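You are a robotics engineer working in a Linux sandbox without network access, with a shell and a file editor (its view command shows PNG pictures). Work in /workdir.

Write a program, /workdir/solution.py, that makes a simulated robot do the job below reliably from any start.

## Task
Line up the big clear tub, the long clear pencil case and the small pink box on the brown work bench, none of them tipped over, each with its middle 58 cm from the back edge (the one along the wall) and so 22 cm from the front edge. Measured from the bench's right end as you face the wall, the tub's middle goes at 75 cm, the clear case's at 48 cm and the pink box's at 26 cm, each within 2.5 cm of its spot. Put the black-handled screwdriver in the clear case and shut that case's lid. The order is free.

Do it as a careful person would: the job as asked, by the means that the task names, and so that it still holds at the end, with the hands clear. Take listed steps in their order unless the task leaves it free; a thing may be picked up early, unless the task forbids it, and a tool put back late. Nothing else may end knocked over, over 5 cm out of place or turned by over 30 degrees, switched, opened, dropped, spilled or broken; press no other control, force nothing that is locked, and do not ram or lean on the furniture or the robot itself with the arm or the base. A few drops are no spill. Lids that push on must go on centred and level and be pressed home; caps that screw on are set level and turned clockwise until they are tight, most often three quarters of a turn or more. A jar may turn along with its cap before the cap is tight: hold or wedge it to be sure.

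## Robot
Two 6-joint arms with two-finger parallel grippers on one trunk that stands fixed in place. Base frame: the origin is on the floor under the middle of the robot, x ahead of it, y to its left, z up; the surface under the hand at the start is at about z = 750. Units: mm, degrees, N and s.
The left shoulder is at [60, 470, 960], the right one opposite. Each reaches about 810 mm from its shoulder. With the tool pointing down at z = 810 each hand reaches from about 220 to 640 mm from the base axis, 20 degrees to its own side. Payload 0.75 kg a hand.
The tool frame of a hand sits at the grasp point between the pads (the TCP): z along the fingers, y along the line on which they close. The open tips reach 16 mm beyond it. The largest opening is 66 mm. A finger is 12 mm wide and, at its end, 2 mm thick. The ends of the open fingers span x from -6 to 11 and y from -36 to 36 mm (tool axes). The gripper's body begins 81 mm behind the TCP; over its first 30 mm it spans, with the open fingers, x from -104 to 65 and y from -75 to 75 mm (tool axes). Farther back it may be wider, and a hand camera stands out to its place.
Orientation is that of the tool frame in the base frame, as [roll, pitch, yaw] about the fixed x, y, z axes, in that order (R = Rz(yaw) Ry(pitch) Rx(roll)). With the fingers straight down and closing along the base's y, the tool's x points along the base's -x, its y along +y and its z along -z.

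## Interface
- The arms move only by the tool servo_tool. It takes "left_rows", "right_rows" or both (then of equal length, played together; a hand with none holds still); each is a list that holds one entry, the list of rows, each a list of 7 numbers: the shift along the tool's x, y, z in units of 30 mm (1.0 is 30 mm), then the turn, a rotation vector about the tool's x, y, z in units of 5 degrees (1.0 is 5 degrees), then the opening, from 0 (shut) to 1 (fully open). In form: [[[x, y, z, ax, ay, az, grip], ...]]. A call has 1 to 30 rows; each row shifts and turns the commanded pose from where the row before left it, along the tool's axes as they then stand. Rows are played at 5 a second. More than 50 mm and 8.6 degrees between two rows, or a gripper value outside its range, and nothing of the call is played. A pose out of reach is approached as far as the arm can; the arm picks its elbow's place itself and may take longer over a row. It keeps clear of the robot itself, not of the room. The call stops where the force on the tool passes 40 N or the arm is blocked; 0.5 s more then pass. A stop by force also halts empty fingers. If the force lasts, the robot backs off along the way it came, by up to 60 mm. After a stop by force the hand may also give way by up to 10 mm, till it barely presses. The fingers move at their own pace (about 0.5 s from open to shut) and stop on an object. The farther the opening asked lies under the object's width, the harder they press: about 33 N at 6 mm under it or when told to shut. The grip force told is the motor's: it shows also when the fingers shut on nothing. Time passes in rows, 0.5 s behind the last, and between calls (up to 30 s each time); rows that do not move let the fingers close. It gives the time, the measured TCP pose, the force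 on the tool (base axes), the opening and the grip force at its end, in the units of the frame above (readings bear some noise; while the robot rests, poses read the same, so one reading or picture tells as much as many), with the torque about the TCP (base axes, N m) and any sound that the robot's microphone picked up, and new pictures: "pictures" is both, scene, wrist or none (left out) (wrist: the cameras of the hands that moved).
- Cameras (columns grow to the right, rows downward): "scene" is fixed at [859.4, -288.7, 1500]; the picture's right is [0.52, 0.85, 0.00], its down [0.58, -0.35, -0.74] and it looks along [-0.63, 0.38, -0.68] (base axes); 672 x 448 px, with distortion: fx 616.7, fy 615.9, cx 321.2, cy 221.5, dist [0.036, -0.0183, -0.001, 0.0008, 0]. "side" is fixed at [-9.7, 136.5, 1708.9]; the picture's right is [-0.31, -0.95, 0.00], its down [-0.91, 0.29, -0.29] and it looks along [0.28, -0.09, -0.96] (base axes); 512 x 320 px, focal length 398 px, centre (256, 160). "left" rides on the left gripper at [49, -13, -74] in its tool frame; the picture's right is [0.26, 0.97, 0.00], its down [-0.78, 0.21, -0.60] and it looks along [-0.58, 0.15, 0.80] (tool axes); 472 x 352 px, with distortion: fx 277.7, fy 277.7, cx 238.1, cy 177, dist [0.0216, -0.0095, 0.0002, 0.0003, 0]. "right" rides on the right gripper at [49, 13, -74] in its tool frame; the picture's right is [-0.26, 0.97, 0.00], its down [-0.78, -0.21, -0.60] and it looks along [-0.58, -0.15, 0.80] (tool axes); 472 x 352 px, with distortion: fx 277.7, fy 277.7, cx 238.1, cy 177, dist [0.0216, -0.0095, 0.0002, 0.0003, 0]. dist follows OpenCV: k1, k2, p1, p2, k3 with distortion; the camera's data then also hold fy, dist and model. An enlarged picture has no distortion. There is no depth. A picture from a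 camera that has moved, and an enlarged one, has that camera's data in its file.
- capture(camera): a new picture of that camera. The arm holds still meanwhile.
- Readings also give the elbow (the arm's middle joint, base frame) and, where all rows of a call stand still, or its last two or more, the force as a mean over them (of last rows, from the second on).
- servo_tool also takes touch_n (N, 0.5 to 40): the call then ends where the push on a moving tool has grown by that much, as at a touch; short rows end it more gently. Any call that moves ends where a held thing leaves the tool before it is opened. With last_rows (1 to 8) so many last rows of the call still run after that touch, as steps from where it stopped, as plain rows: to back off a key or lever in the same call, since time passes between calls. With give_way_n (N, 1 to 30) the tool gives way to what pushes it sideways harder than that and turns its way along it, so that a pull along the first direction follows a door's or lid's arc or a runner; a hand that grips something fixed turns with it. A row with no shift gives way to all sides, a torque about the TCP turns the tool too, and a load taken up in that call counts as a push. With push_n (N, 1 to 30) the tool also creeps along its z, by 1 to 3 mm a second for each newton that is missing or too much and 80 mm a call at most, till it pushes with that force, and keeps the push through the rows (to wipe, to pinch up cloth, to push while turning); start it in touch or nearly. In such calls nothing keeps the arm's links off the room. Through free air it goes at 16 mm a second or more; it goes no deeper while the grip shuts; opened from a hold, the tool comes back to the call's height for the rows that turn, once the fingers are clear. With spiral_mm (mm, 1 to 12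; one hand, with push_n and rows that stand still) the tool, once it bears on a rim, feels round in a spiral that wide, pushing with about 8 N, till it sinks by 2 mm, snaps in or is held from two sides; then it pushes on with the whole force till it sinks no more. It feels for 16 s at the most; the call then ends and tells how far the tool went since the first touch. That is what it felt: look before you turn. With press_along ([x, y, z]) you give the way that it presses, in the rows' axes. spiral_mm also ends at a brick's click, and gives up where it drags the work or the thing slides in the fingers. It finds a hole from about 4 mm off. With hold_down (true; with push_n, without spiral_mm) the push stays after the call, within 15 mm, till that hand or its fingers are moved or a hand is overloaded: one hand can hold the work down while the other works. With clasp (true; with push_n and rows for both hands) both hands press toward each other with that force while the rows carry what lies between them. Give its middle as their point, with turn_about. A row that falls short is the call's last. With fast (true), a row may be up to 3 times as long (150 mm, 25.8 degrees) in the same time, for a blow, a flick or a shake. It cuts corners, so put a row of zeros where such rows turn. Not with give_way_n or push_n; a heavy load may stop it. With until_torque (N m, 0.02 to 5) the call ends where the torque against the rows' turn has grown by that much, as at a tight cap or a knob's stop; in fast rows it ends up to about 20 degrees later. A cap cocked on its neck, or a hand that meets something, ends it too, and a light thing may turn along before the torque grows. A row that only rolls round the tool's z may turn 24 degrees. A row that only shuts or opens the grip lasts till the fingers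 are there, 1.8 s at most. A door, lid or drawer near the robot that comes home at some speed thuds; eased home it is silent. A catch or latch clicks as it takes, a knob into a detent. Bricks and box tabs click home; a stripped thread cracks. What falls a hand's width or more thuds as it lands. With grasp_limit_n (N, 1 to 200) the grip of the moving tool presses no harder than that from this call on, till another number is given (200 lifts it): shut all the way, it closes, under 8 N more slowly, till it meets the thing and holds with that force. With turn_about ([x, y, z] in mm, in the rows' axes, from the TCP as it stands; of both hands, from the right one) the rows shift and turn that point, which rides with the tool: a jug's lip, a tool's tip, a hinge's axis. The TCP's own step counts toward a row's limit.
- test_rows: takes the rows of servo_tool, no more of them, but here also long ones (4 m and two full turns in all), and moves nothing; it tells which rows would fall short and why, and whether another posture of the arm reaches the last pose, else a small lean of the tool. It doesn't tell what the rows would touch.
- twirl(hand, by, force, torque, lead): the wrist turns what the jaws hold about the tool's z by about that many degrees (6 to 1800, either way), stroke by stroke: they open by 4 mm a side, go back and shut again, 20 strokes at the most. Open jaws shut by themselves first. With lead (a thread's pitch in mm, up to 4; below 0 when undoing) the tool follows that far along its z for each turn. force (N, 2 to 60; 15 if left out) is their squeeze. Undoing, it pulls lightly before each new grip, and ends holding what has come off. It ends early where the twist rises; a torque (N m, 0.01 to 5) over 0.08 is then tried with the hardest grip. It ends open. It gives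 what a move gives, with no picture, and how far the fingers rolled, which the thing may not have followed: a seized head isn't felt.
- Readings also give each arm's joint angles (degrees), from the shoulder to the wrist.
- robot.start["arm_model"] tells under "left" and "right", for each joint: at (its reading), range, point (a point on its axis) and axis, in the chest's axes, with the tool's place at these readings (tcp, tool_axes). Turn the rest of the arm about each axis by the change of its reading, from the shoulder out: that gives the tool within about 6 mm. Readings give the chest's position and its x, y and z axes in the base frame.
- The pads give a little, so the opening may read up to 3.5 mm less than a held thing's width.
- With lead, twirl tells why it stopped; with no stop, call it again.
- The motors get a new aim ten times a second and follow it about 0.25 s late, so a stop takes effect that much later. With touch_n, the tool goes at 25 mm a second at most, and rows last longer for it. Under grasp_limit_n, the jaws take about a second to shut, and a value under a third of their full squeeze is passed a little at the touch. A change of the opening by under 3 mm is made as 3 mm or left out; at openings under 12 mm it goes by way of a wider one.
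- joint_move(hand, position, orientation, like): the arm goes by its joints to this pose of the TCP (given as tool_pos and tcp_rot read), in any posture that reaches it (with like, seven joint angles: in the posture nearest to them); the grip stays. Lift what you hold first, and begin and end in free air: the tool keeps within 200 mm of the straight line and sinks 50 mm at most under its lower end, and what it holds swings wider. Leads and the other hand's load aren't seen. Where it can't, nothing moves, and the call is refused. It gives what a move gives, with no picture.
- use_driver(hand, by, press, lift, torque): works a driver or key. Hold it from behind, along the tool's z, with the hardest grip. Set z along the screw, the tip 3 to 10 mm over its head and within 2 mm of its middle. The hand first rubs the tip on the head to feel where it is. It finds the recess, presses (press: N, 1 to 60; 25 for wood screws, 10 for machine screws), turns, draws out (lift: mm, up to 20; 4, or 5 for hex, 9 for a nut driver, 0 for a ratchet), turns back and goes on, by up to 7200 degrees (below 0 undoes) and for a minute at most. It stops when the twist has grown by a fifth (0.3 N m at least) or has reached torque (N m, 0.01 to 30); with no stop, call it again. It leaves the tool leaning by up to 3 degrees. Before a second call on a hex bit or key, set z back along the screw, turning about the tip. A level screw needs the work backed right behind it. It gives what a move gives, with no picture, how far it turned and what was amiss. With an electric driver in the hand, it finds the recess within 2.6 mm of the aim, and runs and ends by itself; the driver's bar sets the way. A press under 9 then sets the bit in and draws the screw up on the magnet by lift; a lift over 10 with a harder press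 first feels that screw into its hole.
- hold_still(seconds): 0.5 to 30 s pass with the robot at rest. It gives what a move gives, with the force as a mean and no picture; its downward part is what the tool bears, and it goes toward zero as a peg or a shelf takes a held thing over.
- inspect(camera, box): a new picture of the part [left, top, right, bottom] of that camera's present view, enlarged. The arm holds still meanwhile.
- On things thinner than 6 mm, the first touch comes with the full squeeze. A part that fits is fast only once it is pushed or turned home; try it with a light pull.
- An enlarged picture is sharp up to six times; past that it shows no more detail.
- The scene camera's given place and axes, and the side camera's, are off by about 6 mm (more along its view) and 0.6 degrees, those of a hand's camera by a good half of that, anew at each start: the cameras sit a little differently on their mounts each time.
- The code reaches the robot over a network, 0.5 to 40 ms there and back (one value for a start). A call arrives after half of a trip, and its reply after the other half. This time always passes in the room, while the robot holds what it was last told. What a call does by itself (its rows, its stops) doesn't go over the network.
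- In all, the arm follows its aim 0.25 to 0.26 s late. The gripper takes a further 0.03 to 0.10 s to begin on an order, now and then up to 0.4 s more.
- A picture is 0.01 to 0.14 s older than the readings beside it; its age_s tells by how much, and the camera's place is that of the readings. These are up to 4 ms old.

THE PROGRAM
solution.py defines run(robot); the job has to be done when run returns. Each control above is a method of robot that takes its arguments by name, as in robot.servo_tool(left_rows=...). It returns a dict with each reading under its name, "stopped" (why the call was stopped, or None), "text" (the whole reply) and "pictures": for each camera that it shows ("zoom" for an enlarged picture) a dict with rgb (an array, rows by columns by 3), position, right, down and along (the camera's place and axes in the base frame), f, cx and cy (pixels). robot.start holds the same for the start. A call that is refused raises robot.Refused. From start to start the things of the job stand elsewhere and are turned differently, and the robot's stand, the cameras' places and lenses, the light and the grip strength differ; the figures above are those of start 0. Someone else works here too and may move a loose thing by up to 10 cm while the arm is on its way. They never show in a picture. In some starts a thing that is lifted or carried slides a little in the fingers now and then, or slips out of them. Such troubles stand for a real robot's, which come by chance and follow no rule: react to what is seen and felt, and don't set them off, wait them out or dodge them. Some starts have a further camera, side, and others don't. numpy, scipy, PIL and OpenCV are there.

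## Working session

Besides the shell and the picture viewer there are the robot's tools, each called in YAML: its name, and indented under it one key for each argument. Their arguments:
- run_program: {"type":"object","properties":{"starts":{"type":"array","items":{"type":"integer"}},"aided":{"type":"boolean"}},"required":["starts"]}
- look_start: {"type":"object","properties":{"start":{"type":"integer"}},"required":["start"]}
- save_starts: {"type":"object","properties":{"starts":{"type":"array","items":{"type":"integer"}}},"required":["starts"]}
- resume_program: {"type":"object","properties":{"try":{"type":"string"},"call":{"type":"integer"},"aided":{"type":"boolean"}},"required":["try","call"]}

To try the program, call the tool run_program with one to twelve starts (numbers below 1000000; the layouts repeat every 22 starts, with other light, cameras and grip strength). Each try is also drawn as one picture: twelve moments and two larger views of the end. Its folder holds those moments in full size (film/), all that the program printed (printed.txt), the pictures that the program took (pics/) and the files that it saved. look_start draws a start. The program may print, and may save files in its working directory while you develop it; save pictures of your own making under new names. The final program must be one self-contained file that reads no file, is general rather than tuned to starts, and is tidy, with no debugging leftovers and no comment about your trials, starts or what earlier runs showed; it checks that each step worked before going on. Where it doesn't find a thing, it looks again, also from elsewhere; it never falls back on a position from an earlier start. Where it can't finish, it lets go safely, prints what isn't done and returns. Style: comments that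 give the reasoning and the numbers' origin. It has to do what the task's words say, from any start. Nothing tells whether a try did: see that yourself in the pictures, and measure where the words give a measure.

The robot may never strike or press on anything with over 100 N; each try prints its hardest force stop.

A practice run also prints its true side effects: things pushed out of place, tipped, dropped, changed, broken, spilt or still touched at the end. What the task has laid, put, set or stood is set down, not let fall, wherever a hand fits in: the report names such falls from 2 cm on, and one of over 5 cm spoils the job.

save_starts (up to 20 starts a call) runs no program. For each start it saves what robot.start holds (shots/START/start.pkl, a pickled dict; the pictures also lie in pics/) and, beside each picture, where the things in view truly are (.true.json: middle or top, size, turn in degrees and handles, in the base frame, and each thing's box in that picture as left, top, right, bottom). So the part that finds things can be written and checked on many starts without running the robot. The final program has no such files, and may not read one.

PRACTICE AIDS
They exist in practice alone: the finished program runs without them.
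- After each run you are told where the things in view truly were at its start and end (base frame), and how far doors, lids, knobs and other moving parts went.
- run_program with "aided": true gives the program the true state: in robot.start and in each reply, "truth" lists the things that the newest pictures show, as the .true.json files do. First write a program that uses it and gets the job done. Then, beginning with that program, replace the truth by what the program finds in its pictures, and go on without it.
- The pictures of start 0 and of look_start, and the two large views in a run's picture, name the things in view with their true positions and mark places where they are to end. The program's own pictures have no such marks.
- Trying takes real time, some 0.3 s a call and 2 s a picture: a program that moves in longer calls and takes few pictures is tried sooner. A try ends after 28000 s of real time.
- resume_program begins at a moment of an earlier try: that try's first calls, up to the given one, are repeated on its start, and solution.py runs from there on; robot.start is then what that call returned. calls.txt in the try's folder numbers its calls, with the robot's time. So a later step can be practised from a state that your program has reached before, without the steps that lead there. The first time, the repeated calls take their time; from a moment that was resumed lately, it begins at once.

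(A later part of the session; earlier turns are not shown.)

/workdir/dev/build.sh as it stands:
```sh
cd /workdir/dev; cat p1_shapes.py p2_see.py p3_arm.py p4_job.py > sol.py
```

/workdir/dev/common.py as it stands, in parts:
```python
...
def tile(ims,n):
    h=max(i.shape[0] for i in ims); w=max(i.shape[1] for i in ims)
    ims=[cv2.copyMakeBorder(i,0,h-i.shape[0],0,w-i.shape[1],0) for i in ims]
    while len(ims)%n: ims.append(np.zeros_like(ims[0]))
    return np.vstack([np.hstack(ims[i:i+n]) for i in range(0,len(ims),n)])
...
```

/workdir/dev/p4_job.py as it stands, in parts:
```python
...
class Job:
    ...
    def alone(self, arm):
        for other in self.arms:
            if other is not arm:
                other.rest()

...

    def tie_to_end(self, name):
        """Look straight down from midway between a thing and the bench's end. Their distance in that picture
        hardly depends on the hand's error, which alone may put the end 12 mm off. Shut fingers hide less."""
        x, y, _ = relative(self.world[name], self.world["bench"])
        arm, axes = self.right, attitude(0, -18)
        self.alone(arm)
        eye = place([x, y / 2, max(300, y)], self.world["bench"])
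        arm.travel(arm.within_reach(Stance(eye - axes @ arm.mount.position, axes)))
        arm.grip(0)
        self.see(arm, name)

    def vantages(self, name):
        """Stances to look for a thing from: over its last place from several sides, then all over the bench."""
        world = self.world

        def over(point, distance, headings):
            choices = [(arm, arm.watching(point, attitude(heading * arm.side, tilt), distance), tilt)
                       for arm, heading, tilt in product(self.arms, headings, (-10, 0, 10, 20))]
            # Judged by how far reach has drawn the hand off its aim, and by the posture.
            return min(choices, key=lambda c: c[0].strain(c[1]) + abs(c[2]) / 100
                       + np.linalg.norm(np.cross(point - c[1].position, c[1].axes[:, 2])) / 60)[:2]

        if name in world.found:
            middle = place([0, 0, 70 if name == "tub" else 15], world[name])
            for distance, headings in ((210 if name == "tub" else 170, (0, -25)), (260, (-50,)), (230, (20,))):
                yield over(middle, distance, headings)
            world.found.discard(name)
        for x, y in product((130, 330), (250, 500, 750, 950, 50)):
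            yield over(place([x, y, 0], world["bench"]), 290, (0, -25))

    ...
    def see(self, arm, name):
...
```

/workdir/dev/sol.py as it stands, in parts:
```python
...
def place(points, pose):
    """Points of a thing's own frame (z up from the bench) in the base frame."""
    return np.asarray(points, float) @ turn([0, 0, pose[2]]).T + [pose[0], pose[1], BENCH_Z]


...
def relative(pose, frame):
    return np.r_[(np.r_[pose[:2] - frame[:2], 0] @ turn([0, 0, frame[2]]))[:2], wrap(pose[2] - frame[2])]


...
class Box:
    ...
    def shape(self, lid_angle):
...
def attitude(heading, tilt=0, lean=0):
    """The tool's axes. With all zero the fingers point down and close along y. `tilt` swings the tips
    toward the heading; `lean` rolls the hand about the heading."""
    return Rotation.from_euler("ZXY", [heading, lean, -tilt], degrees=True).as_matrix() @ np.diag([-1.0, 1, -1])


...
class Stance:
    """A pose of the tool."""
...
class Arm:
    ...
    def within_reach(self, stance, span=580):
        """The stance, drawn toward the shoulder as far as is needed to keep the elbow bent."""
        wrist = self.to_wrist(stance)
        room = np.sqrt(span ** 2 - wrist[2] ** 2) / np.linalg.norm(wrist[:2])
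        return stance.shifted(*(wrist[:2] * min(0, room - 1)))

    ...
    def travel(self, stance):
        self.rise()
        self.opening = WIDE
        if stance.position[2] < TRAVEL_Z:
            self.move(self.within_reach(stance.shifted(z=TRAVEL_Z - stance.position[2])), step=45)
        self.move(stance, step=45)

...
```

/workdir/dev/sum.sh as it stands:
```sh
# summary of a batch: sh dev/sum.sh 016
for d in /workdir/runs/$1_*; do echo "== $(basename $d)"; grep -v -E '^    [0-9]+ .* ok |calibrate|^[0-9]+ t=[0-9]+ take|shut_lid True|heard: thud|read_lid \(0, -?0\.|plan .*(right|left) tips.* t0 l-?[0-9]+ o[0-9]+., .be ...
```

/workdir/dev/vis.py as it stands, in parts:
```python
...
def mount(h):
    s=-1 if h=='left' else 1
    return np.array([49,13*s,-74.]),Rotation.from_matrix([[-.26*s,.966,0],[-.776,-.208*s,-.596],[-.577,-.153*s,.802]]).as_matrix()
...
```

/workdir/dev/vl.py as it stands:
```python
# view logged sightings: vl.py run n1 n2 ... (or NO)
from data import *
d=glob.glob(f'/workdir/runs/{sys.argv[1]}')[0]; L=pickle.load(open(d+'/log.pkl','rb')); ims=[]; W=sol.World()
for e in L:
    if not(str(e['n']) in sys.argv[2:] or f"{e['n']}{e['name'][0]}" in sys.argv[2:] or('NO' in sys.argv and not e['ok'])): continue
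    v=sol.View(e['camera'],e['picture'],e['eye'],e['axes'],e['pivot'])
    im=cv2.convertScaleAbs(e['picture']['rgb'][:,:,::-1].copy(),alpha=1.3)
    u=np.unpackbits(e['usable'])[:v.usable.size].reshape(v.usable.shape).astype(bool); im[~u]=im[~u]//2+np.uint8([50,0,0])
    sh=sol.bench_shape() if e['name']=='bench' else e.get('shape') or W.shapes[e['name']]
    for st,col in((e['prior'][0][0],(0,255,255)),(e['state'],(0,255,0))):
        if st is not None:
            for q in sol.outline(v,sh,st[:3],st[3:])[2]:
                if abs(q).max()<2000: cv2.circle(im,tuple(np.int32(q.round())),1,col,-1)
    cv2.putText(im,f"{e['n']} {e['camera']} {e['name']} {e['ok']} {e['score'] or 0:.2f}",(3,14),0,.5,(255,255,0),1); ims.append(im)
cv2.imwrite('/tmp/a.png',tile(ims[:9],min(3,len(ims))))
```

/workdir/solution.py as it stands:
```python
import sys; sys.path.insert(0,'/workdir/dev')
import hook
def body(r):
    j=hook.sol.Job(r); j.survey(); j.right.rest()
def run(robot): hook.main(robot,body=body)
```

run_program:
  starts: [19,13,8,11]
  aided: true

```text
start 19: the program ran to its end; ended at 52 s after 37 calls; force stops 0; side effects: none; picture: runs/021_start19/film.png
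truly, at the start (base frame, mm): clear pencil case middle [332.0, -49.0, 760.0], turned -90.0 degrees; work bench top [630.0, 110.0, 750.0], turned -90.0 degrees; screwdriver middle [247.0, 183.0, 758.0], turned 87.0 degrees; clear pencil case top [333.0, -49.0, 752.0], turned -90.0 degrees; clear pencil case lid middle [385.0, -49.0, 799.0], turned to 115.0 degrees (shut 0.0, open 115.0); storage tub middle [567.0, 265.0, 802.0], turned 2.0 degrees; pink box middle [343.0, -246.0, 761.0], turned -90.0 degrees; pink box lid middle [402.0, -246.0, 805.0], turned to 115.0 degrees (shut 0.0, open 115.0); plush flower middle [642.0, -149.0, 768.0]; artificial plant middle [633.0, -16.0, 781.0], turned -129.0 degrees
truly, at the end (base frame, mm): clear pencil case middle [332.0, -49.0, 760.0], turned -90.0 degrees; work bench top [630.0, 110.0, 750.0], turned -90.0 degrees; screwdriver middle [247.0, 183.0, 758.0], turned 87.0 degrees; clear pencil case top [333.0, -49.0, 752.0], turned -90.0 degrees; clear pencil case lid middle [385.0, -49.0, 799.0], turned to 115.0 degrees (shut 0.0, open 115.0); storage tub middle [567.0, 265.0, 802.0], turned 2.0 degrees; pink box middle [343.0, -246.0, 761.0], turned -90.0 degrees; pink box lid middle [402.0, -246.0, 805.0], turned to 115.0 degrees (shut 0.0, open 115.0)
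truly, parts that move: clear pencil case lid turns from 0 (shut) to 115 (open) degrees: 115 at the start, 115 to 115 on the way, 115 at the end; pink box lid turns from 0 (shut) to 115 (open) degrees: 115 at the start, 115 to 115 on the way, 115 at the end; drive stick turns from 0 (shut) to 25 (open) degrees: -0 at the start, -0 to -0 on the way, -0 at the end; rear wheels turns from 0 (shut) to 360 (open) degrees: 0 at the start, 0 to 0 on the way, 0 at the end; front wheels turns from 0 (shut) to 360 (open) degrees: 0 at the start, 0 to 0 on the way, 0 at the end

start 13: the program ran to its end; ended at 49 s after 36 calls; force stops 0; side effects: none; picture: runs/021_start13/film.png
truly, at the start (base frame, mm): clear pencil case middle [249.0, -97.0, 760.0], turned -90.0 degrees; work bench top [580.0, 160.0, 750.0], turned -90.0 degrees; screwdriver middle [297.0, 180.0, 758.0], turned -68.0 degrees; clear pencil case top [250.0, -97.0, 752.0], turned -90.0 degrees; clear pencil case lid middle [302.0, -97.0, 799.0], turned to 115.0 degrees (shut 0.0, open 115.0); storage tub middle [503.0, 259.0, 802.0], turned 176.0 degrees; pink box middle [277.0, -372.0, 761.0], turned -90.0 degrees; pink box lid middle [336.0, -372.0, 805.0], turned to 115.0 degrees (shut 0.0, open 115.0); artificial plant middle [583.0, 34.0, 781.0], turned -129.0 degrees; plush flower middle [592.0, -99.0, 768.0]; striped plush pig middle [684.0, -101.0, 776.0]; drive stick middle [712.0, -154.0, 787.0], turned to -0.0 degrees (shut 0.0, open 25.0)
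truly, at the end (base frame, mm): clear pencil case middle [249.0, -97.0, 760.0], turned -90.0 degrees; work bench top [580.0, 160.0, 750.0], turned -90.0 degrees; screwdriver middle [297.0, 180.0, 758.0], turned -68.0 degrees; clear pencil case top [250.0, -97.0, 752.0], turned -90.0 degrees; clear pencil case lid middle [302.0, -97.0, 799.0], turned to 115.0 degrees (shut 0.0, open 115.0); storage tub middle [503.0, 259.0, 802.0], turned 176.0 degrees; pink box middle [277.0, -372.0, 761.0], turned -90.0 degrees; pink box lid middle [336.0, -372.0, 805.0], turned to 115.0 degrees (shut 0.0, open 115.0)
truly, parts that move: clear pencil case lid turns from 0 (shut) to 115 (open) degrees: 115 at the start, 115 to 115 on the way, 115 at the end; pink box lid turns from 0 (shut) to 115 (open) degrees: 115 at the start, 115 to 115 on the way, 115 at the end; drive stick turns from 0 (shut) to 25 (open) degrees: -0 at the start, -0 to -0 on the way, -0 at the end; rear wheels turns from 0 (shut) to 360 (open) degrees: 0 at the start, 0 to 0 on the way, 0 at the end; front wheels turns from 0 (shut) to 360 (open) degrees: 0 at the start, 0 to 0 on the way, 0 at the end

start 8: the program ran to its end; ended at 50 s after 36 calls; force stops 0; side effects: none; picture: runs/021_start8/film.png
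truly, at the start (base frame, mm): clear pencil case middle [419.0, -30.0, 760.0], turned -90.0 degrees; work bench top [680.0, 160.0, 750.0], turned -90.0 degrees; screwdriver middle [328.0, 168.0, 758.0], turned -30.0 degrees; clear pencil case top [420.0, -30.0, 752.0], turned -90.0 degrees; clear pencil case lid middle [472.0, -30.0, 799.0], turned to 115.0 degrees (shut 0.0, open 115.0); storage tub middle [639.0, 298.0, 802.0], turned -6.0 degrees; pink box middle [410.0, -249.0, 761.0], turned -90.0 degrees; pink box lid middle [469.0, -249.0, 805.0], turned to 115.0 degrees (shut 0.0, open 115.0)
truly, at the end (base frame, mm): clear pencil case middle [419.0, -30.0, 760.0], turned -90.0 degrees; work bench top [680.0, 160.0, 750.0], turned -90.0 degrees; screwdriver middle [328.0, 168.0, 758.0], turned -30.0 degrees; clear pencil case top [420.0, -30.0, 752.0], turned -90.0 degrees; clear pencil case lid middle [472.0, -30.0, 799.0], turned to 115.0 degrees (shut 0.0, open 115.0); storage tub middle [639.0, 298.0, 802.0], turned -6.0 degrees; pink box middle [410.0, -249.0, 761.0], turned -90.0 degrees; pink box lid middle [469.0, -249.0, 805.0], turned to 115.0 degrees (shut 0.0, open 115.0)
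truly, parts that move: clear pencil case lid turns from 0 (shut) to 115 (open) degrees: 115 at the start, 115 to 115 on the way, 115 at the end; pink box lid turns from 0 (shut) to 115 (open) degrees: 115 at the start, 115 to 115 on the way, 115 at the end; rear wheels turns from 0 (shut) to 360 (open) degrees: 0 at the start, 0 to 0 on the way, 0 at the end

start 11: the program ran to its end; ended at 53 s after 37 calls; force stops 0; side effects: none; picture: runs/021_start11/film.png
truly, at the start (base frame, mm): clear pencil case middle [261.0, -130.0, 760.0], turned -90.0 degrees; work bench top [580.0, 110.0, 750.0], turned -90.0 degrees; screwdriver middle [243.0, 70.0, 758.0], turned -120.0 degrees; clear pencil case top [261.0, -130.0, 752.0], turned -90.0 degrees; clear pencil case lid middle [313.0, -130.0, 799.0], turned to 115.0 degrees (shut 0.0, open 115.0); storage tub middle [505.0, 316.0, 802.0], turned 90.0 degrees; pink box middle [247.0, -292.0, 761.0], turned -90.0 degrees; pink box lid middle [305.0, -292.0, 805.0], turned to 115.0 degrees (shut 0.0, open 115.0); artificial plant middle [583.0, -16.0, 781.0], turned -129.0 degrees; plush flower middle [592.0, -149.0, 768.0]; striped plush pig middle [684.0, -151.0, 776.0]; drive stick middle [712.0, -204.0, 787.0], turned to -0.0 degrees (shut 0.0, open 25.0)
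truly, at the end (base frame, mm): clear pencil case middle [261.0, -130.0, 760.0], turned -90.0 degrees; work bench top [580.0, 110.0, 750.0], turned -90.0 degrees; screwdriver middle [243.0, 70.0, 758.0], turned -120.0 degrees; clear pencil case top [261.0, -130.0, 752.0], turned -90.0 degrees; clear pencil case lid middle [313.0, -130.0, 799.0], turned to 115.0 degrees (shut 0.0, open 115.0); storage tub middle [505.0, 316.0, 802.0], turned 90.0 degrees; pink box middle [247.0, -292.0, 761.0], turned -90.0 degrees; pink box lid middle [305.0, -292.0, 805.0], turned to 115.0 degrees (shut 0.0, open 115.0)
truly, parts that move: clear pencil case lid turns from 0 (shut) to 115 (open) degrees: 115 at the start, 115 to 115 on the way, 115 at the end; pink box lid turns from 0 (shut) to 115 (open) degrees: 115 at the start, 115 to 115 on the way, 115 at the end; drive stick turns from 0 (shut) to 25 (open) degrees: -0 at the start, -0 to -0 on the way, -0 at the end; rear wheels turns from 0 (shut) to 360 (open) degrees: 0 at the start, 0 to 0 on the way, 0 at the end; front wheels turns from 0 (shut) to 360 (open) degrees: 0 at the start, 0 to 0 on the way, 0 at the end
```

```bash
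cd /workdir; for d in runs/021_*; do echo $d; grep -E "bench|pink" $d/out.txt | awk '{printf "%s %s %s %s %s%s%s | ", $1,substr($2,1,2),substr($3,1,1),($3=="pink"?$5:$4),$(NF-2),$(NF-1),$NF}'; echo; done; cd dev; python vl.py 021_start19 35p 35b 36p 36b 34p 34b
```

```text
runs/021_start11
13 ri b ok d[8,-25,2] | 16 ri b ok d[-4,-8,1] | 20 ri b ok d[-1,-6,1] | 23 sc b ok d[-1,-7,1] | 23 sc p NO 292,0]7s | 24 si b ok d[-1,-6,0] | 24 si p ok -6,2]6s | 26 le b ok d[1,-5,0] | 29 le b ok d[1,-5,0] | 33 ri p ok d[4,-4,1] | 33 ri b ok d[0,-4,0] | 36 ri p ok d[3,-5,0] | 36 ri b ok d[1,-5,0] | END {' [ -60], lid115.0115.0 | 
runs/021_start13
13 ri b ok d[-16,9,-2] | 16 ri b ok d[-5,3,-2] | 20 ri b ok d[-1,3,-1] | 23 sc b ok d[-1,2,0] | 23 sc p ok 0,0]7s | 24 si b ok d[-1,2,0] | 24 si p ok d[-1,-1,1] | 26 le b NO d[0,3,0] | 29 le b ok d[0,3,0] | 32 ri p ok 1,1]5s | 32 ri b ok d[0,3,0] | 35 ri p ok d[-1,1,0] | 35 ri b ok d[0,2,0] | END {' [ -77], lid115.0115.0 | 
runs/021_start19
13 ri b ok d[6,-23,1] | 16 ri b ok d[0,-17,1] | 20 ri b ok d[-1,-11,1] | 23 sc b ok d[0,-12,1] | 23 sc p ok -5,2]7s | 24 si b ok d[0,-11,1] | 24 si p ok d[3,-3,1] | 26 le b ok d[0,-10,0] | 29 le b ok d[0,-10,0] | 33 ri p ok 4,1]5s | 33 ri b ok d[-1,-8,0] | 36 ri p NO d[2,1,1] | END {' [ 21], lid115.0115.0 | 
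runs/021_start8
13 ri b ok d[-12,-6,-3] | 16 ri b ok d[-6,-4,-1] | 19 ri b ok d[-3,-1,0] | 22 sc b ok d[-2,-2,0] | 22 sc p ok 3,-1]8s | 23 si b ok d[-1,-2,0] | 23 si p ok d[1,0,-1] | 25 le b ok d[-1,-2,0] | 28 le b ok d[-1,-2,0] | 32 ri p ok 2,-1]5s | 32 ri b ok d[-1,0,0] | 35 ri p ok d[1,0,-1] | 35 ri b ok d[-1,0,0] | END {' [ -10], lid115.0115.0 | 
```

View /tmp/a.png

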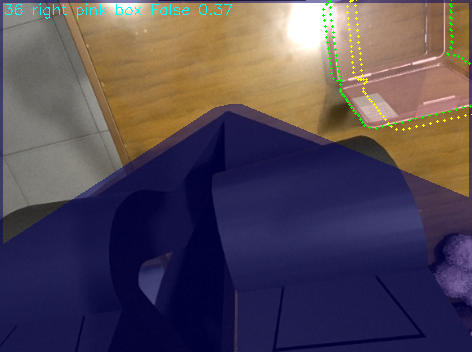

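```bash
cd /workdir/dev; python - <<'E'
import re
p='p4_job.py'; s=open(p).read()
a=s.index("    def tie_to_end"); b=s.index("    def vantages")
s=s[:a]+'''    def tie_to_end(self, name):
        """Look down from midway between a thing and the bench's end. Their distance in that picture hardly
        depends on the hand's error, which may put the end 12 mm off when it is measured alone."""
        x, y, _ = relative(self.world[name], self.world["bench"])
        arm, axes = self.right, attitude(0, -20, 15)   # has the thing between the fingers, the end left of them
        eye = place([x, y / 2, np.clip(1.4 * y, 280, 450)], self.world["bench"])
        self.alone(arm)
        arm.travel(arm.within_reach(Stance(eye - axes @ arm.mount.position, axes)))
        self.see(arm, name)

'''+s[b:]
open(p,'w').write(s)
E
sh build.sh; cp wrapper.py ../solution.py; cat ../solution.py
```

```text
import sys; sys.path.insert(0,'/workdir/dev')
import hook
def run(robot): hook.main(robot,troubles=5,spy=('drag_case',))
```

run_program:
  starts: [19,11,14,15,16,17,18,20,21]
  aided: true

```text
start 19: the program ran to its end; ended at 310 s after 269 calls; force stops 0; side effects: none; picture: runs/022_start19/film.png
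truly, at the start (base frame, mm): clear pencil case middle [332.0, -49.0, 760.0], turned -90.0 degrees; work bench top [630.0, 110.0, 750.0], turned -90.0 degrees; screwdriver middle [247.0, 183.0, 758.0], turned 87.0 degrees; clear pencil case top [333.0, -49.0, 752.0], turned -90.0 degrees; clear pencil case lid middle [385.0, -49.0, 799.0], turned to 115.0 degrees (shut 0.0, open 115.0); storage tub middle [567.0, 265.0, 802.0], turned 2.0 degrees; pink box middle [343.0, -246.0, 761.0], turned -90.0 degrees; pink box lid middle [402.0, -246.0, 805.0], turned to 115.0 degrees (shut 0.0, open 115.0); plush flower middle [642.0, -149.0, 768.0]; artificial plant middle [633.0, -16.0, 781.0], turned -129.0 degrees
truly, at the end (base frame, mm): clear pencil case middle [439.0, -70.0, 760.0], turned -93.0 degrees; work bench top [630.0, 110.0, 750.0], turned -90.0 degrees; screwdriver middle [448.0, -51.0, 760.0], turned -101.0 degrees; clear pencil case top [439.0, -70.0, 752.0], turned -93.0 degrees; clear pencil case lid middle [437.0, -70.0, 776.0], turned to -0.0 degrees (shut 0.0, open 115.0); storage tub middle [444.0, 196.0, 802.0], turned 2.0 degrees; pink box middle [450.0, -288.0, 761.0], turned -91.0 degrees; pink box lid middle [508.0, -289.0, 805.0], turned to 115.0 degrees (shut 0.0, open 115.0)
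truly, parts that move: clear pencil case lid turns from 0 (shut) to 115 (open) degrees: 115 at the start, -0 to 115 on the way, -0 at the end; pink box lid turns from 0 (shut) to 115 (open) degrees: 115 at the start, 115 to 115 on the way, 115 at the end; drive stick turns from 0 (shut) to 25 (open) degrees: -0 at the start, -0 to -0 on the way, -0 at the end; rear wheels turns from 0 (shut) to 360 (open) degrees: 0 at the start, 0 to 0 on the way, 0 at the end; front wheels turns from 0 (shut) to 360 (open) degrees: 0 at the start, 0 to 0 on the way, 0 at the end; light button slides from 0 (shut) to 3 (open) mm: -0 at the start, -0 to -0 on the way, -0 at the end

start 11: the program ran to its end; ended at 307 s after 259 calls; force stops 0; side effects: none; picture: runs/022_start11/film.png
truly, at the start (base frame, mm): clear pencil case middle [261.0, -130.0, 760.0], turned -90.0 degrees; work bench top [580.0, 110.0, 750.0], turned -90.0 degrees; screwdriver middle [243.0, 70.0, 758.0], turned -120.0 degrees; clear pencil case top [261.0, -130.0, 752.0], turned -90.0 degrees; clear pencil case lid middle [313.0, -130.0, 799.0], turned to 115.0 degrees (shut 0.0, open 115.0); storage tub middle [505.0, 316.0, 802.0], turned 90.0 degrees; pink box middle [247.0, -292.0, 761.0], turned -90.0 degrees; pink box lid middle [305.0, -292.0, 805.0], turned to 115.0 degrees (shut 0.0, open 115.0); artificial plant middle [583.0, -16.0, 781.0], turned -129.0 degrees; plush flower middle [592.0, -149.0, 768.0]; striped plush pig middle [684.0, -151.0, 776.0]; drive stick middle [712.0, -204.0, 787.0], turned to -0.0 degrees (shut 0.0, open 25.0)
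truly, at the end (base frame, mm): clear pencil case middle [394.0, -75.0, 760.0], turned -91.0 degrees; work bench top [580.0, 110.0, 750.0], turned -90.0 degrees; screwdriver middle [399.0, -74.0, 760.0], turned -91.0 degrees; clear pencil case top [394.0, -75.0, 752.0], turned -91.0 degrees; clear pencil case lid middle [392.0, -75.0, 776.0], turned to -0.0 degrees (shut 0.0, open 115.0); storage tub middle [397.0, 200.0, 802.0], turned 89.0 degrees; pink box middle [399.0, -291.0, 761.0], turned -90.0 degrees; pink box lid middle [457.0, -291.0, 805.0], turned to 115.0 degrees (shut 0.0, open 115.0)
truly, parts that move: clear pencil case lid turns from 0 (shut) to 115 (open) degrees: 115 at the start, -0 to 115 on the way, -0 at the end; pink box lid turns from 0 (shut) to 115 (open) degrees: 115 at the start, 115 to 115 on the way, 115 at the end; drive stick turns from 0 (shut) to 25 (open) degrees: -0 at the start, -0 to -0 on the way, -0 at the end; rear wheels turns from 0 (shut) to 360 (open) degrees: 0 at the start, 0 to 0 on the way, 0 at the end; front wheels turns from 0 (shut) to 360 (open) degrees: 0 at the start, 0 to 0 on the way, 0 at the end; light button slides from 0 (shut) to 3 (open) mm: -0 at the start, -0 to -0 on the way, -0 at the end

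start 14: the program ran to its end; ended at 320 s after 280 calls; force stops 0; side effects: none; picture: runs/022_start14/film.png
truly, at the start (base frame, mm): clear pencil case middle [320.0, -124.0, 760.0], turned -90.0 degrees; work bench top [630.0, 160.0, 750.0], turned -90.0 degrees; screwdriver middle [371.0, 213.0, 758.0], turned -34.0 degrees; clear pencil case top [321.0, -124.0, 752.0], turned -90.0 degrees; clear pencil case lid middle [373.0, -124.0, 799.0], turned to 115.0 degrees (shut 0.0, open 115.0); storage tub middle [580.0, 274.0, 802.0], turned -84.0 degrees; pink box middle [344.0, -329.0, 761.0], turned -90.0 degrees; pink box lid middle [403.0, -329.0, 805.0], turned to 115.0 degrees (shut 0.0, open 115.0); plush flower middle [642.0, -99.0, 768.0]; artificial plant middle [633.0, 34.0, 781.0], turned -129.0 degrees; striped plush pig middle [734.0, -101.0, 776.0]
truly, at the end (base frame, mm): clear pencil case middle [447.0, -13.0, 760.0], turned -91.0 degrees; work bench top [630.0, 160.0, 750.0], turned -90.0 degrees; screwdriver middle [449.0, -21.0, 760.0], turned -93.0 degrees; clear pencil case top [447.0, -13.0, 752.0], turned -91.0 degrees; clear pencil case lid middle [445.0, -13.0, 776.0], turned to -0.0 degrees (shut 0.0, open 115.0); storage tub middle [440.0, 247.0, 802.0], turned -90.0 degrees; pink box middle [445.0, -238.0, 761.0], turned -90.0 degrees; pink box lid middle [503.0, -238.0, 805.0], turned to 115.0 degrees (shut 0.0, open 115.0)
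truly, parts that move: clear pencil case lid turns from 0 (shut) to 115 (open) degrees: 115 at the start, -0 to 115 on the way, -0 at the end; pink box lid turns from 0 (shut) to 115 (open) degrees: 115 at the start, 115 to 115 on the way, 115 at the end; rear wheels turns from 0 (shut) to 360 (open) degrees: 0 at the start, 0 to 0 on the way, 0 at the end; drive stick turns from 0 (shut) to 25 (open) degrees: -0 at the start, -0 to -0 on the way, -0 at the end; front wheels turns from 0 (shut) to 360 (open) degrees: 0 at the start, 0 to 0 on the way, 0 at the end; light button slides from 0 (shut) to 3 (open) mm: -0 at the start, -0 to -0 on the way, -0 at the end

start 15: the program ran to its end; ended at 302 s after 252 calls; force stops 0; side effects: none; picture: runs/022_start15/film.png
truly, at the start (base frame, mm): clear pencil case middle [297.0, -64.0, 760.0], turned -90.0 degrees; work bench top [580.0, 160.0, 750.0], turned -90.0 degrees; screwdriver middle [255.0, 214.0, 758.0], turned -38.0 degrees; clear pencil case top [297.0, -64.0, 752.0], turned -90.0 degrees; clear pencil case lid middle [349.0, -64.0, 799.0], turned to 115.0 degrees (shut 0.0, open 115.0); storage tub middle [532.0, 260.0, 802.0], turned 2.0 degrees; pink box middle [282.0, -342.0, 761.0], turned -90.0 degrees; pink box lid middle [340.0, -342.0, 805.0], turned to 115.0 degrees (shut 0.0, open 115.0); plush flower middle [592.0, -99.0, 768.0]; artificial plant middle [583.0, 34.0, 781.0], turned -129.0 degrees; striped plush pig middle [684.0, -101.0, 776.0]; drive stick middle [712.0, -154.0, 787.0], turned to -0.0 degrees (shut 0.0, open 25.0); remote control middle [741.0, -121.0, 761.0], turned -136.0 degrees; radio car middle [740.0, -297.0, 777.0], turned 72.0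 degrees; front wheels middle [756.0, -247.0, 765.0], turned to 0.0 degrees (shut 0.0, open 360.0); rear wheels middle [723.0, -346.0, 765.0], turned to 0.0 degrees (shut 0.0, open 360.0)
truly, at the end (base frame, mm): clear pencil case middle [398.0, -15.0, 760.0], turned -89.0 degrees; work bench top [580.0, 160.0, 750.0], turned -90.0 degrees; screwdriver middle [400.0, -13.0, 760.0], turned -89.0 degrees; clear pencil case top [399.0, -15.0, 752.0], turned -89.0 degrees; clear pencil case lid middle [396.0, -15.0, 776.0], turned to -0.0 degrees (shut 0.0, open 115.0); storage tub middle [400.0, 245.0, 802.0], turned 1.0 degrees; pink box middle [402.0, -236.0, 761.0], turned -90.0 degrees; pink box lid middle [460.0, -236.0, 805.0], turned to 115.0 degrees (shut 0.0, open 115.0)
truly, parts that move: clear pencil case lid turns from 0 (shut) to 115 (open) degrees: 115 at the start, -0 to 115 on the way, -0 at the end; pink box lid turns from 0 (shut) to 115 (open) degrees: 115 at the start, 115 to 115 on the way, 115 at the end; drive stick turns from 0 (shut) to 25 (open) degrees: -0 at the start, -0 to -0 on the way, -0 at the end; front wheels turns from 0 (shut) to 360 (open) degrees: 0 at the start, 0 to 0 on the way, 0 at the end; rear wheels turns from 0 (shut) to 360 (open) degrees: 0 at the start, 0 to 0 on the way, 0 at the end

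start 16: the program ran to its end; ended at 357 s after 324 calls; force stops 0; side effects: none; picture: runs/022_start16/film.png
truly, at the start (base frame, mm): clear pencil case middle [363.0, 27.0, 760.0], turned -90.0 degrees; work bench top [630.0, 160.0, 750.0], turned -90.0 degrees; screwdriver middle [331.0, 257.0, 758.0], turned -133.0 degrees; clear pencil case top [363.0, 27.0, 752.0], turned -90.0 degrees; clear pencil case lid middle [415.0, 27.0, 799.0], turned to 115.0 degrees (shut 0.0, open 115.0); storage tub middle [582.0, 300.0, 802.0], turned 94.0 degrees; pink box middle [330.0, -253.0, 761.0], turned -90.0 degrees; pink box lid middle [389.0, -253.0, 805.0], turned to 115.0 degrees (shut 0.0, open 115.0); plush flower middle [642.0, -99.0, 768.0]; artificial plant middle [633.0, 34.0, 781.0], turned -129.0 degrees; striped plush pig middle [734.0, -101.0, 776.0]
truly, at the end (base frame, mm): clear pencil case middle [443.0, -24.0, 760.0], turned -94.0 degrees; work bench top [630.0, 160.0, 750.0], turned -90.0 degrees; screwdriver middle [447.0, -14.0, 760.0], turned -95.0 degrees; clear pencil case top [444.0, -24.0, 752.0], turned -94.0 degrees; clear pencil case lid middle [441.0, -24.0, 776.0], turned to -0.0 degrees (shut 0.0, open 115.0); storage tub middle [449.0, 256.0, 802.0], turned 93.0 degrees; pink box middle [446.0, -242.0, 761.0], turned -90.0 degrees; pink box lid middle [504.0, -241.0, 805.0], turned to 115.0 degrees (shut 0.0, open 115.0)
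truly, parts that move: clear pencil case lid turns from 0 (shut) to 115 (open) degrees: 115 at the start, -0 to 115 on the way, -0 at the end; pink box lid turns from 0 (shut) to 115 (open) degrees: 115 at the start, 115 to 115 on the way, 115 at the end; rear wheels turns from 0 (shut) to 360 (open) degrees: 0 at the start, 0 to 0 on the way, 0 at the end; drive stick turns from 0 (shut) to 25 (open) degrees: -0 at the start, -0 to -0 on the way, -0 at the end; front wheels turns from 0 (shut) to 360 (open) degrees: 0 at the start, 0 to 0 on the way, 0 at the end; light button slides from 0 (shut) to 3 (open) mm: -0 at the start, -0 to -0 on the way, -0 at the end

start 17: the program ran to its end; ended at 307 s after 267 calls; force stops 0; side effects: none; picture: runs/022_start17/film.png
truly, at the start (base frame, mm): clear pencil case middle [307.0, -54.0, 760.0], turned -90.0 degrees; work bench top [580.0, 160.0, 750.0], turned -90.0 degrees; screwdriver middle [344.0, 186.0, 758.0], turned 116.0 degrees; clear pencil case top [308.0, -54.0, 752.0], turned -90.0 degrees; clear pencil case lid middle [360.0, -54.0, 799.0], turned to 115.0 degrees (shut 0.0, open 115.0); storage tub middle [539.0, 320.0, 802.0], turned 2.0 degrees; pink box middle [291.0, -280.0, 761.0], turned -90.0 degrees; pink box lid middle [350.0, -280.0, 805.0], turned to 115.0 degrees (shut 0.0, open 115.0); artificial plant middle [583.0, 34.0, 781.0], turned -129.0 degrees; plush flower middle [592.0, -99.0, 768.0]; striped plush pig middle [684.0, -101.0, 776.0]; drive stick middle [712.0, -154.0, 787.0], turned to -0.0 degrees (shut 0.0, open 25.0); plush puppy middle [740.0, 31.0, 768.0]; remote control middle [740.0, -121.0, 761.0], turned -136.0 degrees; radio car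 middle [739.0, -297.0, 777.0], turned 72.0 degrees; rear wheels middle [723.0, -346.0, 765.0], turned to 0.0 degrees (shut 0.0, open 360.0)
truly, at the end (base frame, mm): clear pencil case middle [402.0, -21.0, 760.0], turned -90.0 degrees; work bench top [580.0, 160.0, 750.0], turned -90.0 degrees; screwdriver middle [405.0, -31.0, 760.0], turned 91.0 degrees; clear pencil case top [402.0, -21.0, 752.0], turned -90.0 degrees; clear pencil case lid middle [400.0, -21.0, 776.0], turned to -0.0 degrees (shut 0.0, open 115.0); storage tub middle [396.0, 248.0, 802.0], turned 2.0 degrees; pink box middle [402.0, -239.0, 761.0], turned -91.0 degrees; pink box lid middle [460.0, -240.0, 805.0], turned to 115.0 degrees (shut 0.0, open 115.0)
truly, parts that move: clear pencil case lid turns from 0 (shut) to 115 (open) degrees: 115 at the start, -0 to 115 on the way, -0 at the end; pink box lid turns from 0 (shut) to 115 (open) degrees: 115 at the start, 115 to 115 on the way, 115 at the end; drive stick turns from 0 (shut) to 25 (open) degrees: -0 at the start, -0 to -0 on the way, -0 at the end; rear wheels turns from 0 (shut) to 360 (open) degrees: 0 at the start, 0 to 0 on the way, 0 at the end; front wheels turns from 0 (shut) to 360 (open) degrees: 0 at the start, 0 to 0 on the way, 0 at the end

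start 18: the program ran to its end; ended at 533 s after 486 calls; force stops 0; side effects: none; picture: runs/022_start18/film.png
truly, at the start (base frame, mm): clear pencil case middle [321.0, -128.0, 760.0], turned -90.0 degrees; work bench top [580.0, 110.0, 750.0], turned -90.0 degrees; screwdriver middle [275.0, 211.0, 758.0], turned -127.0 degrees; clear pencil case top [322.0, -128.0, 752.0], turned -90.0 degrees; clear pencil case lid middle [374.0, -128.0, 799.0], turned to 115.0 degrees (shut 0.0, open 115.0); storage tub middle [530.0, 229.0, 802.0], turned -88.0 degrees; pink box middle [299.0, -403.0, 761.0], turned -90.0 degrees; pink box lid middle [358.0, -403.0, 805.0], turned to 115.0 degrees (shut 0.0, open 115.0); artificial plant middle [583.0, -16.0, 781.0], turned -129.0 degrees; plush flower middle [592.0, -149.0, 768.0]; radio car middle [739.0, -347.0, 777.0], turned 72.0 degrees; rear wheels middle [723.0, -396.0, 765.0], turned to 0.0 degrees (shut 0.0, open 360.0); drive stick middle [712.0, -204.0, 787.0], turned to -0.0 degrees (shut 0.0, open 25.0); striped plush pig middle [684.0, -151.0, 776.0]; front wheels middle [756.0, -297.0, 765.0], turned to 0.0 degrees (shut 0.0, open 360.0); remote control middle [740.0, -171.0, 761.0], turned -136.0 degrees
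truly, at the end (base frame, mm): clear pencil case middle [392.0, -70.0, 760.0], turned -92.0 degrees; work bench top [580.0, 110.0, 750.0], turned -90.0 degrees; screwdriver middle [393.0, -64.0, 760.0], turned -91.0 degrees; clear pencil case top [393.0, -70.0, 752.0], turned -92.0 degrees; clear pencil case lid middle [390.0, -70.0, 776.0], turned to -0.0 degrees (shut 0.0, open 115.0); storage tub middle [404.0, 196.0, 802.0], turned -90.0 degrees; pink box middle [399.0, -289.0, 761.0], turned -90.0 degrees; pink box lid middle [457.0, -289.0, 805.0], turned to 115.0 degrees (shut 0.0, open 115.0)
truly, parts that move: clear pencil case lid turns from 0 (shut) to 115 (open) degrees: 115 at the start, -0 to 115 on the way, -0 at the end; pink box lid turns from 0 (shut) to 115 (open) degrees: 115 at the start, 115 to 115 on the way, 115 at the end; rear wheels turns from 0 (shut) to 360 (open) degrees: 0 at the start, 0 to 0 on the way, 0 at the end; drive stick turns from 0 (shut) to 25 (open) degrees: -0 at the start, -0 to -0 on the way, -0 at the end; front wheels turns from 0 (shut) to 360 (open) degrees: 0 at the start, 0 to 0 on the way, 0 at the end; light button slides from 0 (shut) to 3 (open) mm: -0 at the start, -0 to -0 on the way, -0 at the end

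start 20: the program ran to its end; ended at 359 s after 311 calls; force stops 0; side effects: none; picture: runs/022_start20/film.png
truly, at the start (base frame, mm): clear pencil case middle [264.0, -21.0, 760.0], turned -90.0 degrees; work bench top [580.0, 110.0, 750.0], turned -90.0 degrees; screwdriver middle [252.0, 144.0, 758.0], turned 159.0 degrees; clear pencil case top [265.0, -21.0, 752.0], turned -90.0 degrees; clear pencil case lid middle [317.0, -21.0, 799.0], turned to 115.0 degrees (shut 0.0, open 115.0); storage tub middle [510.0, 250.0, 802.0], turned 87.0 degrees; pink box middle [264.0, -288.0, 761.0], turned -90.0 degrees; pink box lid middle [323.0, -288.0, 805.0], turned to 115.0 degrees (shut 0.0, open 115.0); plush flower middle [592.0, -149.0, 768.0]; artificial plant middle [583.0, -16.0, 781.0], turned -129.0 degrees; striped plush pig middle [684.0, -151.0, 776.0]; drive stick middle [712.0, -204.0, 787.0], turned to -0.0 degrees (shut 0.0, open 25.0); remote control middle [740.0, -171.0, 761.0], turned -136.0 degrees
truly, at the end (base frame, mm): clear pencil case middle [399.0, -61.0, 760.0], turned -93.0 degrees; work bench top [580.0, 110.0, 750.0], turned -90.0 degrees; screwdriver middle [401.0, -57.0, 760.0], turned 86.0 degrees; clear pencil case top [399.0, -61.0, 752.0], turned -93.0 degrees; clear pencil case lid middle [397.0, -61.0, 776.0], turned to -0.0 degrees (shut 0.0, open 115.0); storage tub middle [394.0, 198.0, 802.0], turned 90.0 degrees; pink box middle [404.0, -290.0, 761.0], turned -90.0 degrees; pink box lid middle [462.0, -290.0, 805.0], turned to 115.0 degrees (shut 0.0, open 115.0)
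truly, parts that move: clear pencil case lid turns from 0 (shut) to 115 (open) degrees: 115 at the start, -0 to 115 on the way, -0 at the end; pink box lid turns from 0 (shut) to 115 (open) degrees: 115 at the start, 115 to 115 on the way, 115 at the end; drive stick turns from 0 (shut) to 25 (open) degrees: -0 at the start, -0 to -0 on the way, -0 at the end; rear wheels turns from 0 (shut) to 360 (open) degrees: 0 at the start, 0 to 0 on the way, 0 at the end; front wheels turns from 0 (shut) to 360 (open) degrees: 0 at the start, 0 to 0 on the way, 0 at the end

start 21: the program ran to its end; ended at 297 s after 260 calls; force stops 0; side effects: none; picture: runs/022_start21/film.png
truly, at the start (base frame, mm): clear pencil case middle [325.0, -114.0, 760.0], turned -90.0 degrees; work bench top [630.0, 110.0, 750.0], turned -90.0 degrees; screwdriver middle [330.0, 210.0, 758.0], turned 4.0 degrees; clear pencil case top [325.0, -114.0, 752.0], turned -90.0 degrees; clear pencil case lid middle [377.0, -114.0, 799.0], turned to 115.0 degrees (shut 0.0, open 115.0); storage tub middle [570.0, 210.0, 802.0], turned -90.0 degrees; pink box middle [330.0, -371.0, 761.0], turned -90.0 degrees; pink box lid middle [388.0, -371.0, 805.0], turned to 115.0 degrees (shut 0.0, open 115.0); plush flower middle [642.0, -149.0, 768.0]; artificial plant middle [633.0, -16.0, 781.0], turned -129.0 degrees; striped plush pig middle [734.0, -151.0, 776.0]; drive stick middle [762.0, -204.0, 787.0], turned to -0.0 degrees (shut 0.0, open 25.0)
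truly, at the end (base frame, mm): clear pencil case middle [444.0, -73.0, 760.0], turned -90.0 degrees; work bench top [630.0, 110.0, 750.0], turned -90.0 degrees; screwdriver middle [445.0, -73.0, 760.0], turned -90.0 degrees; clear pencil case top [445.0, -73.0, 752.0], turned -90.0 degrees; clear pencil case lid middle [442.0, -73.0, 776.0], turned to -0.0 degrees (shut 0.0, open 115.0); storage tub middle [440.0, 197.0, 802.0], turned -88.0 degrees; pink box middle [451.0, -289.0, 761.0], turned -91.0 degrees; pink box lid middle [510.0, -290.0, 805.0], turned to 115.0 degrees (shut 0.0, open 115.0)
truly, parts that move: clear pencil case lid turns from 0 (shut) to 115 (open) degrees: 115 at the start, -0 to 115 on the way, -0 at the end; pink box lid turns from 0 (shut) to 115 (open) degrees: 115 at the start, 115 to 115 on the way, 115 at the end; drive stick turns from 0 (shut) to 25 (open) degrees: -0 at the start, -0 to -0 on the way, -0 at the end; rear wheels turns from 0 (shut) to 360 (open) degrees: 0 at the start, 0 to 0 on the way, 0 at the end; front wheels turns from 0 (shut) to 360 (open) degrees: 0 at the start, 0 to 0 on the way, 0 at the end
```

```bash
cd /workdir; sh dev/sum.sh 022 22 | grep -v "^real"
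```

```text
== 022_start11
    23 scene pink b NO 0.16 e0.16 d[-247 292 0]  7s
44 plan case left tips[-2 96 7] h0 t12 l0 o36 bench [220 480 0] 2s
84 plan screwdriver right tips[-20 0 1] h180 t10 l0 o44 case [1 0 -90] 4s
Done.
END {case: [-6 -5] pink: [-1 -1] tub: [-3 0]} sd [5 1 -90] lid -0.0 115.0
== 022_start14
    24 side screwd NO 0.38 e0.38 d[2 4 -1]  
82 plan screwdriver left tips[-20 0 1] h0 t10 l0 o44 case [1 0 -90] 5s
Trouble: the screwdriver is not where it was
97 plan screwdriver left tips[-20 0 1] h0 t10 l0 o44 case [1 0 -90] 2s
Done.
END {case: [-3 7] pink: [-5 2] tub: [-10 -3]} sd [2 -8 -92] lid -0.0 115.0
== 022_start15
    22 scene screwd NO 0.65 e0.65 d[-255 -214 38]  
80 plan screwdriver left tips[-20 0 0] h0 t0 l0 o44 case [1 0 -90] 8s
    251 scene pink b NO 0.40 e0.40 d[-2 -4 0]  
Done.
END {case: [-2 5] pink: [2 4] tub: [0 -5]} sd [2 2 -90] lid -0.0 115.0
== 022_start16
    23 scene screwd NO 0.40 e0.40 d[-331 -257 133]  5s
    24 side case NO 0.45 e0.46 d[-1 0 0]  
118 plan screwdriver left tips[-20 0 1] h0 t10 l0 o44 case [1 0 -90] 7s
Done.
END {case: [-7 -4] pink: [-4 -2] tub: [-1 6]} sd [3 10 -91] lid -0.0 115.0
== 022_start17
43 plan screwdriver left tips[-20 0 1] h180 t10 l0 o44 case [1 0 90] 2s
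Done.
END {case: [2 -1] pink: [2 1] tub: [-4 -2]} sd [3 -10 91] lid -0.0 115.0
== 022_start18
80 plan screwdriver left tips[-20 0 2] h0 t20 l0 o44 case [1 0 -90] 5s
    89 left screwd NO 0.66 e0.60 d[36 -72 3]  
Trouble: the screwdriver is not where it was
100 plan screwdriver left tips[-20 0 6] h0 t20 l-14 o32 case [1 0 -90] 3s
Trouble: the screwdriver is not where it was
109 plan screwdriver left tips[-20 0 3] h0 t27 l0 o44 case [1 0 -90] 3s
    260 left tub NO 0.57 e0.53 d[2 2 0]  
Trouble: the tub is not where it was
264 plan tub left tips[-106 0 76] h270 t12 l11 o44 bench [220 750 0] 1s
Trouble: the left arm was stopped: stopped in row 1 left hand: the held thing left the tool; the commanded pose is now t
Done.
END {case: [-8 0] pink: [-1 1] tub: [4 -4]} sd [1 6 -89] lid -0.0 115.0
== 022_start19
    24 side case NO 0.45 e0.47 d[2 -1 1]  
    29 left bench NO 0.35 e0.41 d[1 -10 0]  
44 plan case left tips[-2 96 7] h0 t12 l0 o36 bench [220 480 0] 3s
88 plan screwdriver left tips[-20 0 7] h0 t27 l14 o32 case [1 0 -90] 7s
Done.
END {case: [-11 0] pink: [0 2] tub: [-6 -4]} sd [8 19 -98] lid -0.0 115.0
== 022_start20
116 plan screwdriver left tips[-20 0 1] h0 t10 l0 o44 case [1 0 -90] 5s
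    123 left screwd NO 0.63 e0.57 d[-61 77 0]  
Trouble: the screwdriver is not where it was
    127 left screwd NO 0.20 e0.28 d[-61 77 0]  
131 plan screwdriver left tips[-20 0 2] h180 t20 l0 o44 case [1 10 90] 2s
Done.
END {case: [-1 9] pink: [4 0] tub: [-6 -2]} sd [2 4 89] lid -0.0 115.0
== 022_start21
    28 left bench NO 0.20 e0.39 d[-4 -6 0]  
79 plan screwdriver left tips[-20 0 3] h0 t27 l0 o44 case [1 0 -90] 5s
Done.
END {case: [-6 -3] pink: [1 1] tub: [-10 -3]} sd [1 0 -90] lid -0.0 115.0
```

```bash
cd /workdir; sed -n '/^80 /,$p' runs/022_start18/out.txt | grep -v "bench" | cut -c1-150 | head -90; cd dev; python vl.py 022_start18 NO 103s 106s; cp /tmp/a.png /tmp/b.png; python vl.py 022_start20 NO; python -c "
import cv2,numpy as np
from common import tile
a=cv2.imread('/tmp/b.png'); b=cv2.imread('/tmp/a.png'); cv2.imwrite('/tmp/a.png',tile([a,b],1)[:a.shape[0]+b.shape[0]])"
```

```text
80 t=100 plan ('screwdriver', ('left tips[-20, 0, 2] h0 t20 l0 o44', 'case', [1, 0, -90])) 5s
    83 left screwd ok 0.84 e0.84 d[-1, 3, -1]  
    86 left screwd ok 0.71 e0.64 d[-1, 2, -1]  
    89 left screwd NO 0.66 e0.60 d[36, -72, 3]  
Trouble: the screwdriver is not where it was
    92 left screwd ok 0.74 e0.62 d[-25, -3, 2]  
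100 t=119 plan ('screwdriver', ('left tips[-20, 0, 6] h0 t20 l-14 o32', 'case', [1, 0, -90])) 3s
    103 left screwd ok 0.84 e0.84 d[9, -8, 5]  
Trouble: the screwdriver is not where it was
    106 left screwd ok 0.60 e0.58 d[-2, -5, 0]  
109 t=134 plan ('screwdriver', ('left tips[-20, 0, 3] h0 t27 l0 o44', 'case', [1, 0, -90])) 3s
    112 left screwd ok 0.86 e0.86 d[5, -4, 0]  
    115 left screwd ok 0.79 e0.67 d[3, -4, -1]  
    118 left screwd ok 0.67 e0.62 d[3, -5, -1]  
131 t=160 take ('screwdriver', 'left tips[-20, 0, 8] h0 t27 l0 o44', 'gap', 17.6, 'off', [-2, 1, 1], 'Fz', -3) 
    148 left case ok 0.75 e0.54 d[1, 5, 0]  
    163 right case ok 0.85 e0.80 d[4, 2, 0]  
    166 right screwd ok 0.65 e0.62 d[4, 3, 0]  
    170 left case ok 0.80 e0.72 d[2, 3, 0]  
    173 left case ok 0.81 e0.58 d[2, 4, 0]  
    176 left case ok 0.83 e0.60 d[2, 4, 0]  
182 t=221 take ('case', 'left tips[-11, 96, 9] h0 t24 l0 o36', 'gap', 1.9, 'off', [0, -2, -1], 'Fz', 4) 
    185 right case ok 0.60 e0.60 d[2, 6, 1]  4s
218 t=261 shut_lid True 
220 t=263 read_lid (0, -0.0) 
    220 right case ok 0.93 e0.87 d[3, 5, 2]  
    225 right pink b ok 0.80 e0.80 d[2, -2, 0]  
    228 right pink b ok 0.77 e0.70 d[2, -2, 0]  
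    231 right pink b ok 0.80 e0.70 d[2, -2, 0]  
236 t=280 take ('pink box', 'right tips[0, 51, 6] h0 t0 l0 o36', 'gap', 1.9, 'off', [0, 0, -1], 'Fz', 8) 
    255 right pink b ok 0.77 e0.77 d[1, -3, 0]  
    260 left tub NO 0.57 e0.53 d[2, 2, 0]  
Trouble: the tub is not where it was
    262 left tub ok 0.72 e0.58 d[1, 2, 0]  
    266 left tub ok 0.59 e0.61 d[1, 1, 0]  
    269 left tub ok 0.89 e0.64 d[1, 1, 0]  
    272 left tub ok 0.80 e0.60 d[1, 2, 0]  
277 t=326 take ('tub', 'left tips[-106, 0, 76] h270 t12 l11 o44', 'gap', 2.7, 'off', [-1, -1, 0], 'Fz', 8) 
    293 left tub ok 0.87 e0.70 d[-13, -1, 1]  
    297 left tub ok 0.66 e0.58 d[-3, -2, 1]  
    300 left tub ok 0.72 e0.59 d[-4, -1, 1]  
    303 left tub ok 0.74 e0.58 d[-5, 0, 1]  
309 t=358 take ('tub', 'left tips[106, 0, 74] h90 t0 l11 o44', 'gap', 2.7, 'off', [-1, 0, -2], 'Fz', 7) 
    323 left tub ok 0.83 e0.70 d[-12, 3, 3]  
    327 left tub ok 0.80 e0.72 d[-8, 4, 3]  
    330 left tub ok 0.83 e0.62 d[-8, 4, 3]  
    333 left tub ok 0.83 e0.61 d[-8, 4, 3]  
338 t=383 take ('tub', 'left tips[0, -106, 76] h360 t0 l11 o44', 'gap', 2.7, 'off', [-2, 0, 0], 'Fz', 8) 
Trouble: the left arm was stopped: stopped in row 1 (left hand): the held thing left the tool; the commanded pose is now the measured one
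    350 left tub ok 0.88 e0.73 d[-8, 2, 2]  
    352 scene case ok 0.80 e0.80 d[2, 2, 1]  
    352 scene pink b ok 0.85 e0.85 d[1, -2, 0]  
    352 scene tub ok 0.93 e0.93 d[-2, 2, 1]  
    353 side case ok 0.64 e0.67 d[1, 1, 0]  
    353 side pink b ok 0.77 e0.77 d[1, -1, 1]  
    353 side tub ok 0.64 e0.64 d[-1, 2, 0]  
    357 left tub ok 0.83 e0.69 d[-1, 2, 1]  
    360 left tub ok 0.65 e0.53 d[-1, 3, 1]  
    362 left tub ok 0.58 e0.51 d[-1, 3, 1]  
369 t=414 take ('tub', 'left tips[0, -106, 77] h180 t0 l-11 o44', 'gap', 2.7, 'off', [-1, 0, -3], 'Fz', 3) 
    384 left tub ok 0.83 e0.70 d[-12, 2, 3]  
    388 left tub ok 0.66 e0.58 d[-2, 1, 2]  
    391 left tub ok 0.72 e0.59 d[-4, 0, 1]  
    393 left tub ok 0.71 e0.56 d[-4, 1, 0]  
401 t=447 take ('tub', 'left tips[106, 0, 76] h90 t0 l11 o44', 'gap', 2.7, 'off', [0, -1, -1], 'Fz', 5) 
    418 left tub ok 0.83 e0.70 d[-13, 2, 3]  
    422 left tub ok 0.65 e0.58 d[-3, -1, 2]  
    425 left tub ok 0.68 e0.57 d[-3, -2, 1]  
    428 left tub ok 0.69 e0.55 d[-4, -2, 1]  
437 t=481 take ('tub', 'left tips[106, 0, 75] h90 t0 l11 o44', 'gap', 2.7, 'off', [-2, -1, 0], 'Fz', 0) 
    452 left tub ok 0.80 e0.68 d[-12, 3, 3]  
    456 left tub ok 0.81 e0.67 d[-12, 1, 2]  
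    459 left tub ok 0.65 e0.54 d[-8, 2, 2]  
    462 left tub ok 0.67 e0.54 d[-8, 3, 2]  
467 t=512 take ('tub', 'left tips[0, -106, 76] h180 t0 l-11 o44', 'gap', 2.5, 'off', [-1, 0, 0], 'Fz', 7) 
    483 left tub ok 0.83 e0.69 d[-12, 2, 3]  
    485 scene case ok 0.74 e0.74 d[1, 1, 0]  
    485 scene pink b ok 0.84 e0.84 d[1, -1, 1]  
    485 scene tub ok 0.91 e0.91 d[-3, 2, 1]  
    486 side case ok 0.64 e0.67 d[0, 1, 0]  
    486 side pink b ok 0.77 e0.77 d[1, -1, 1]  
    486 side tub ok 0.64 e0.64 d[-2, 2, 0]  
Done.
END {'case': [-8, 0], 'pink': [-1, 1], 'tub': [4, -4]} sd [1, 6, -89] lid -0.0 115.0
real 865 calls 486
```

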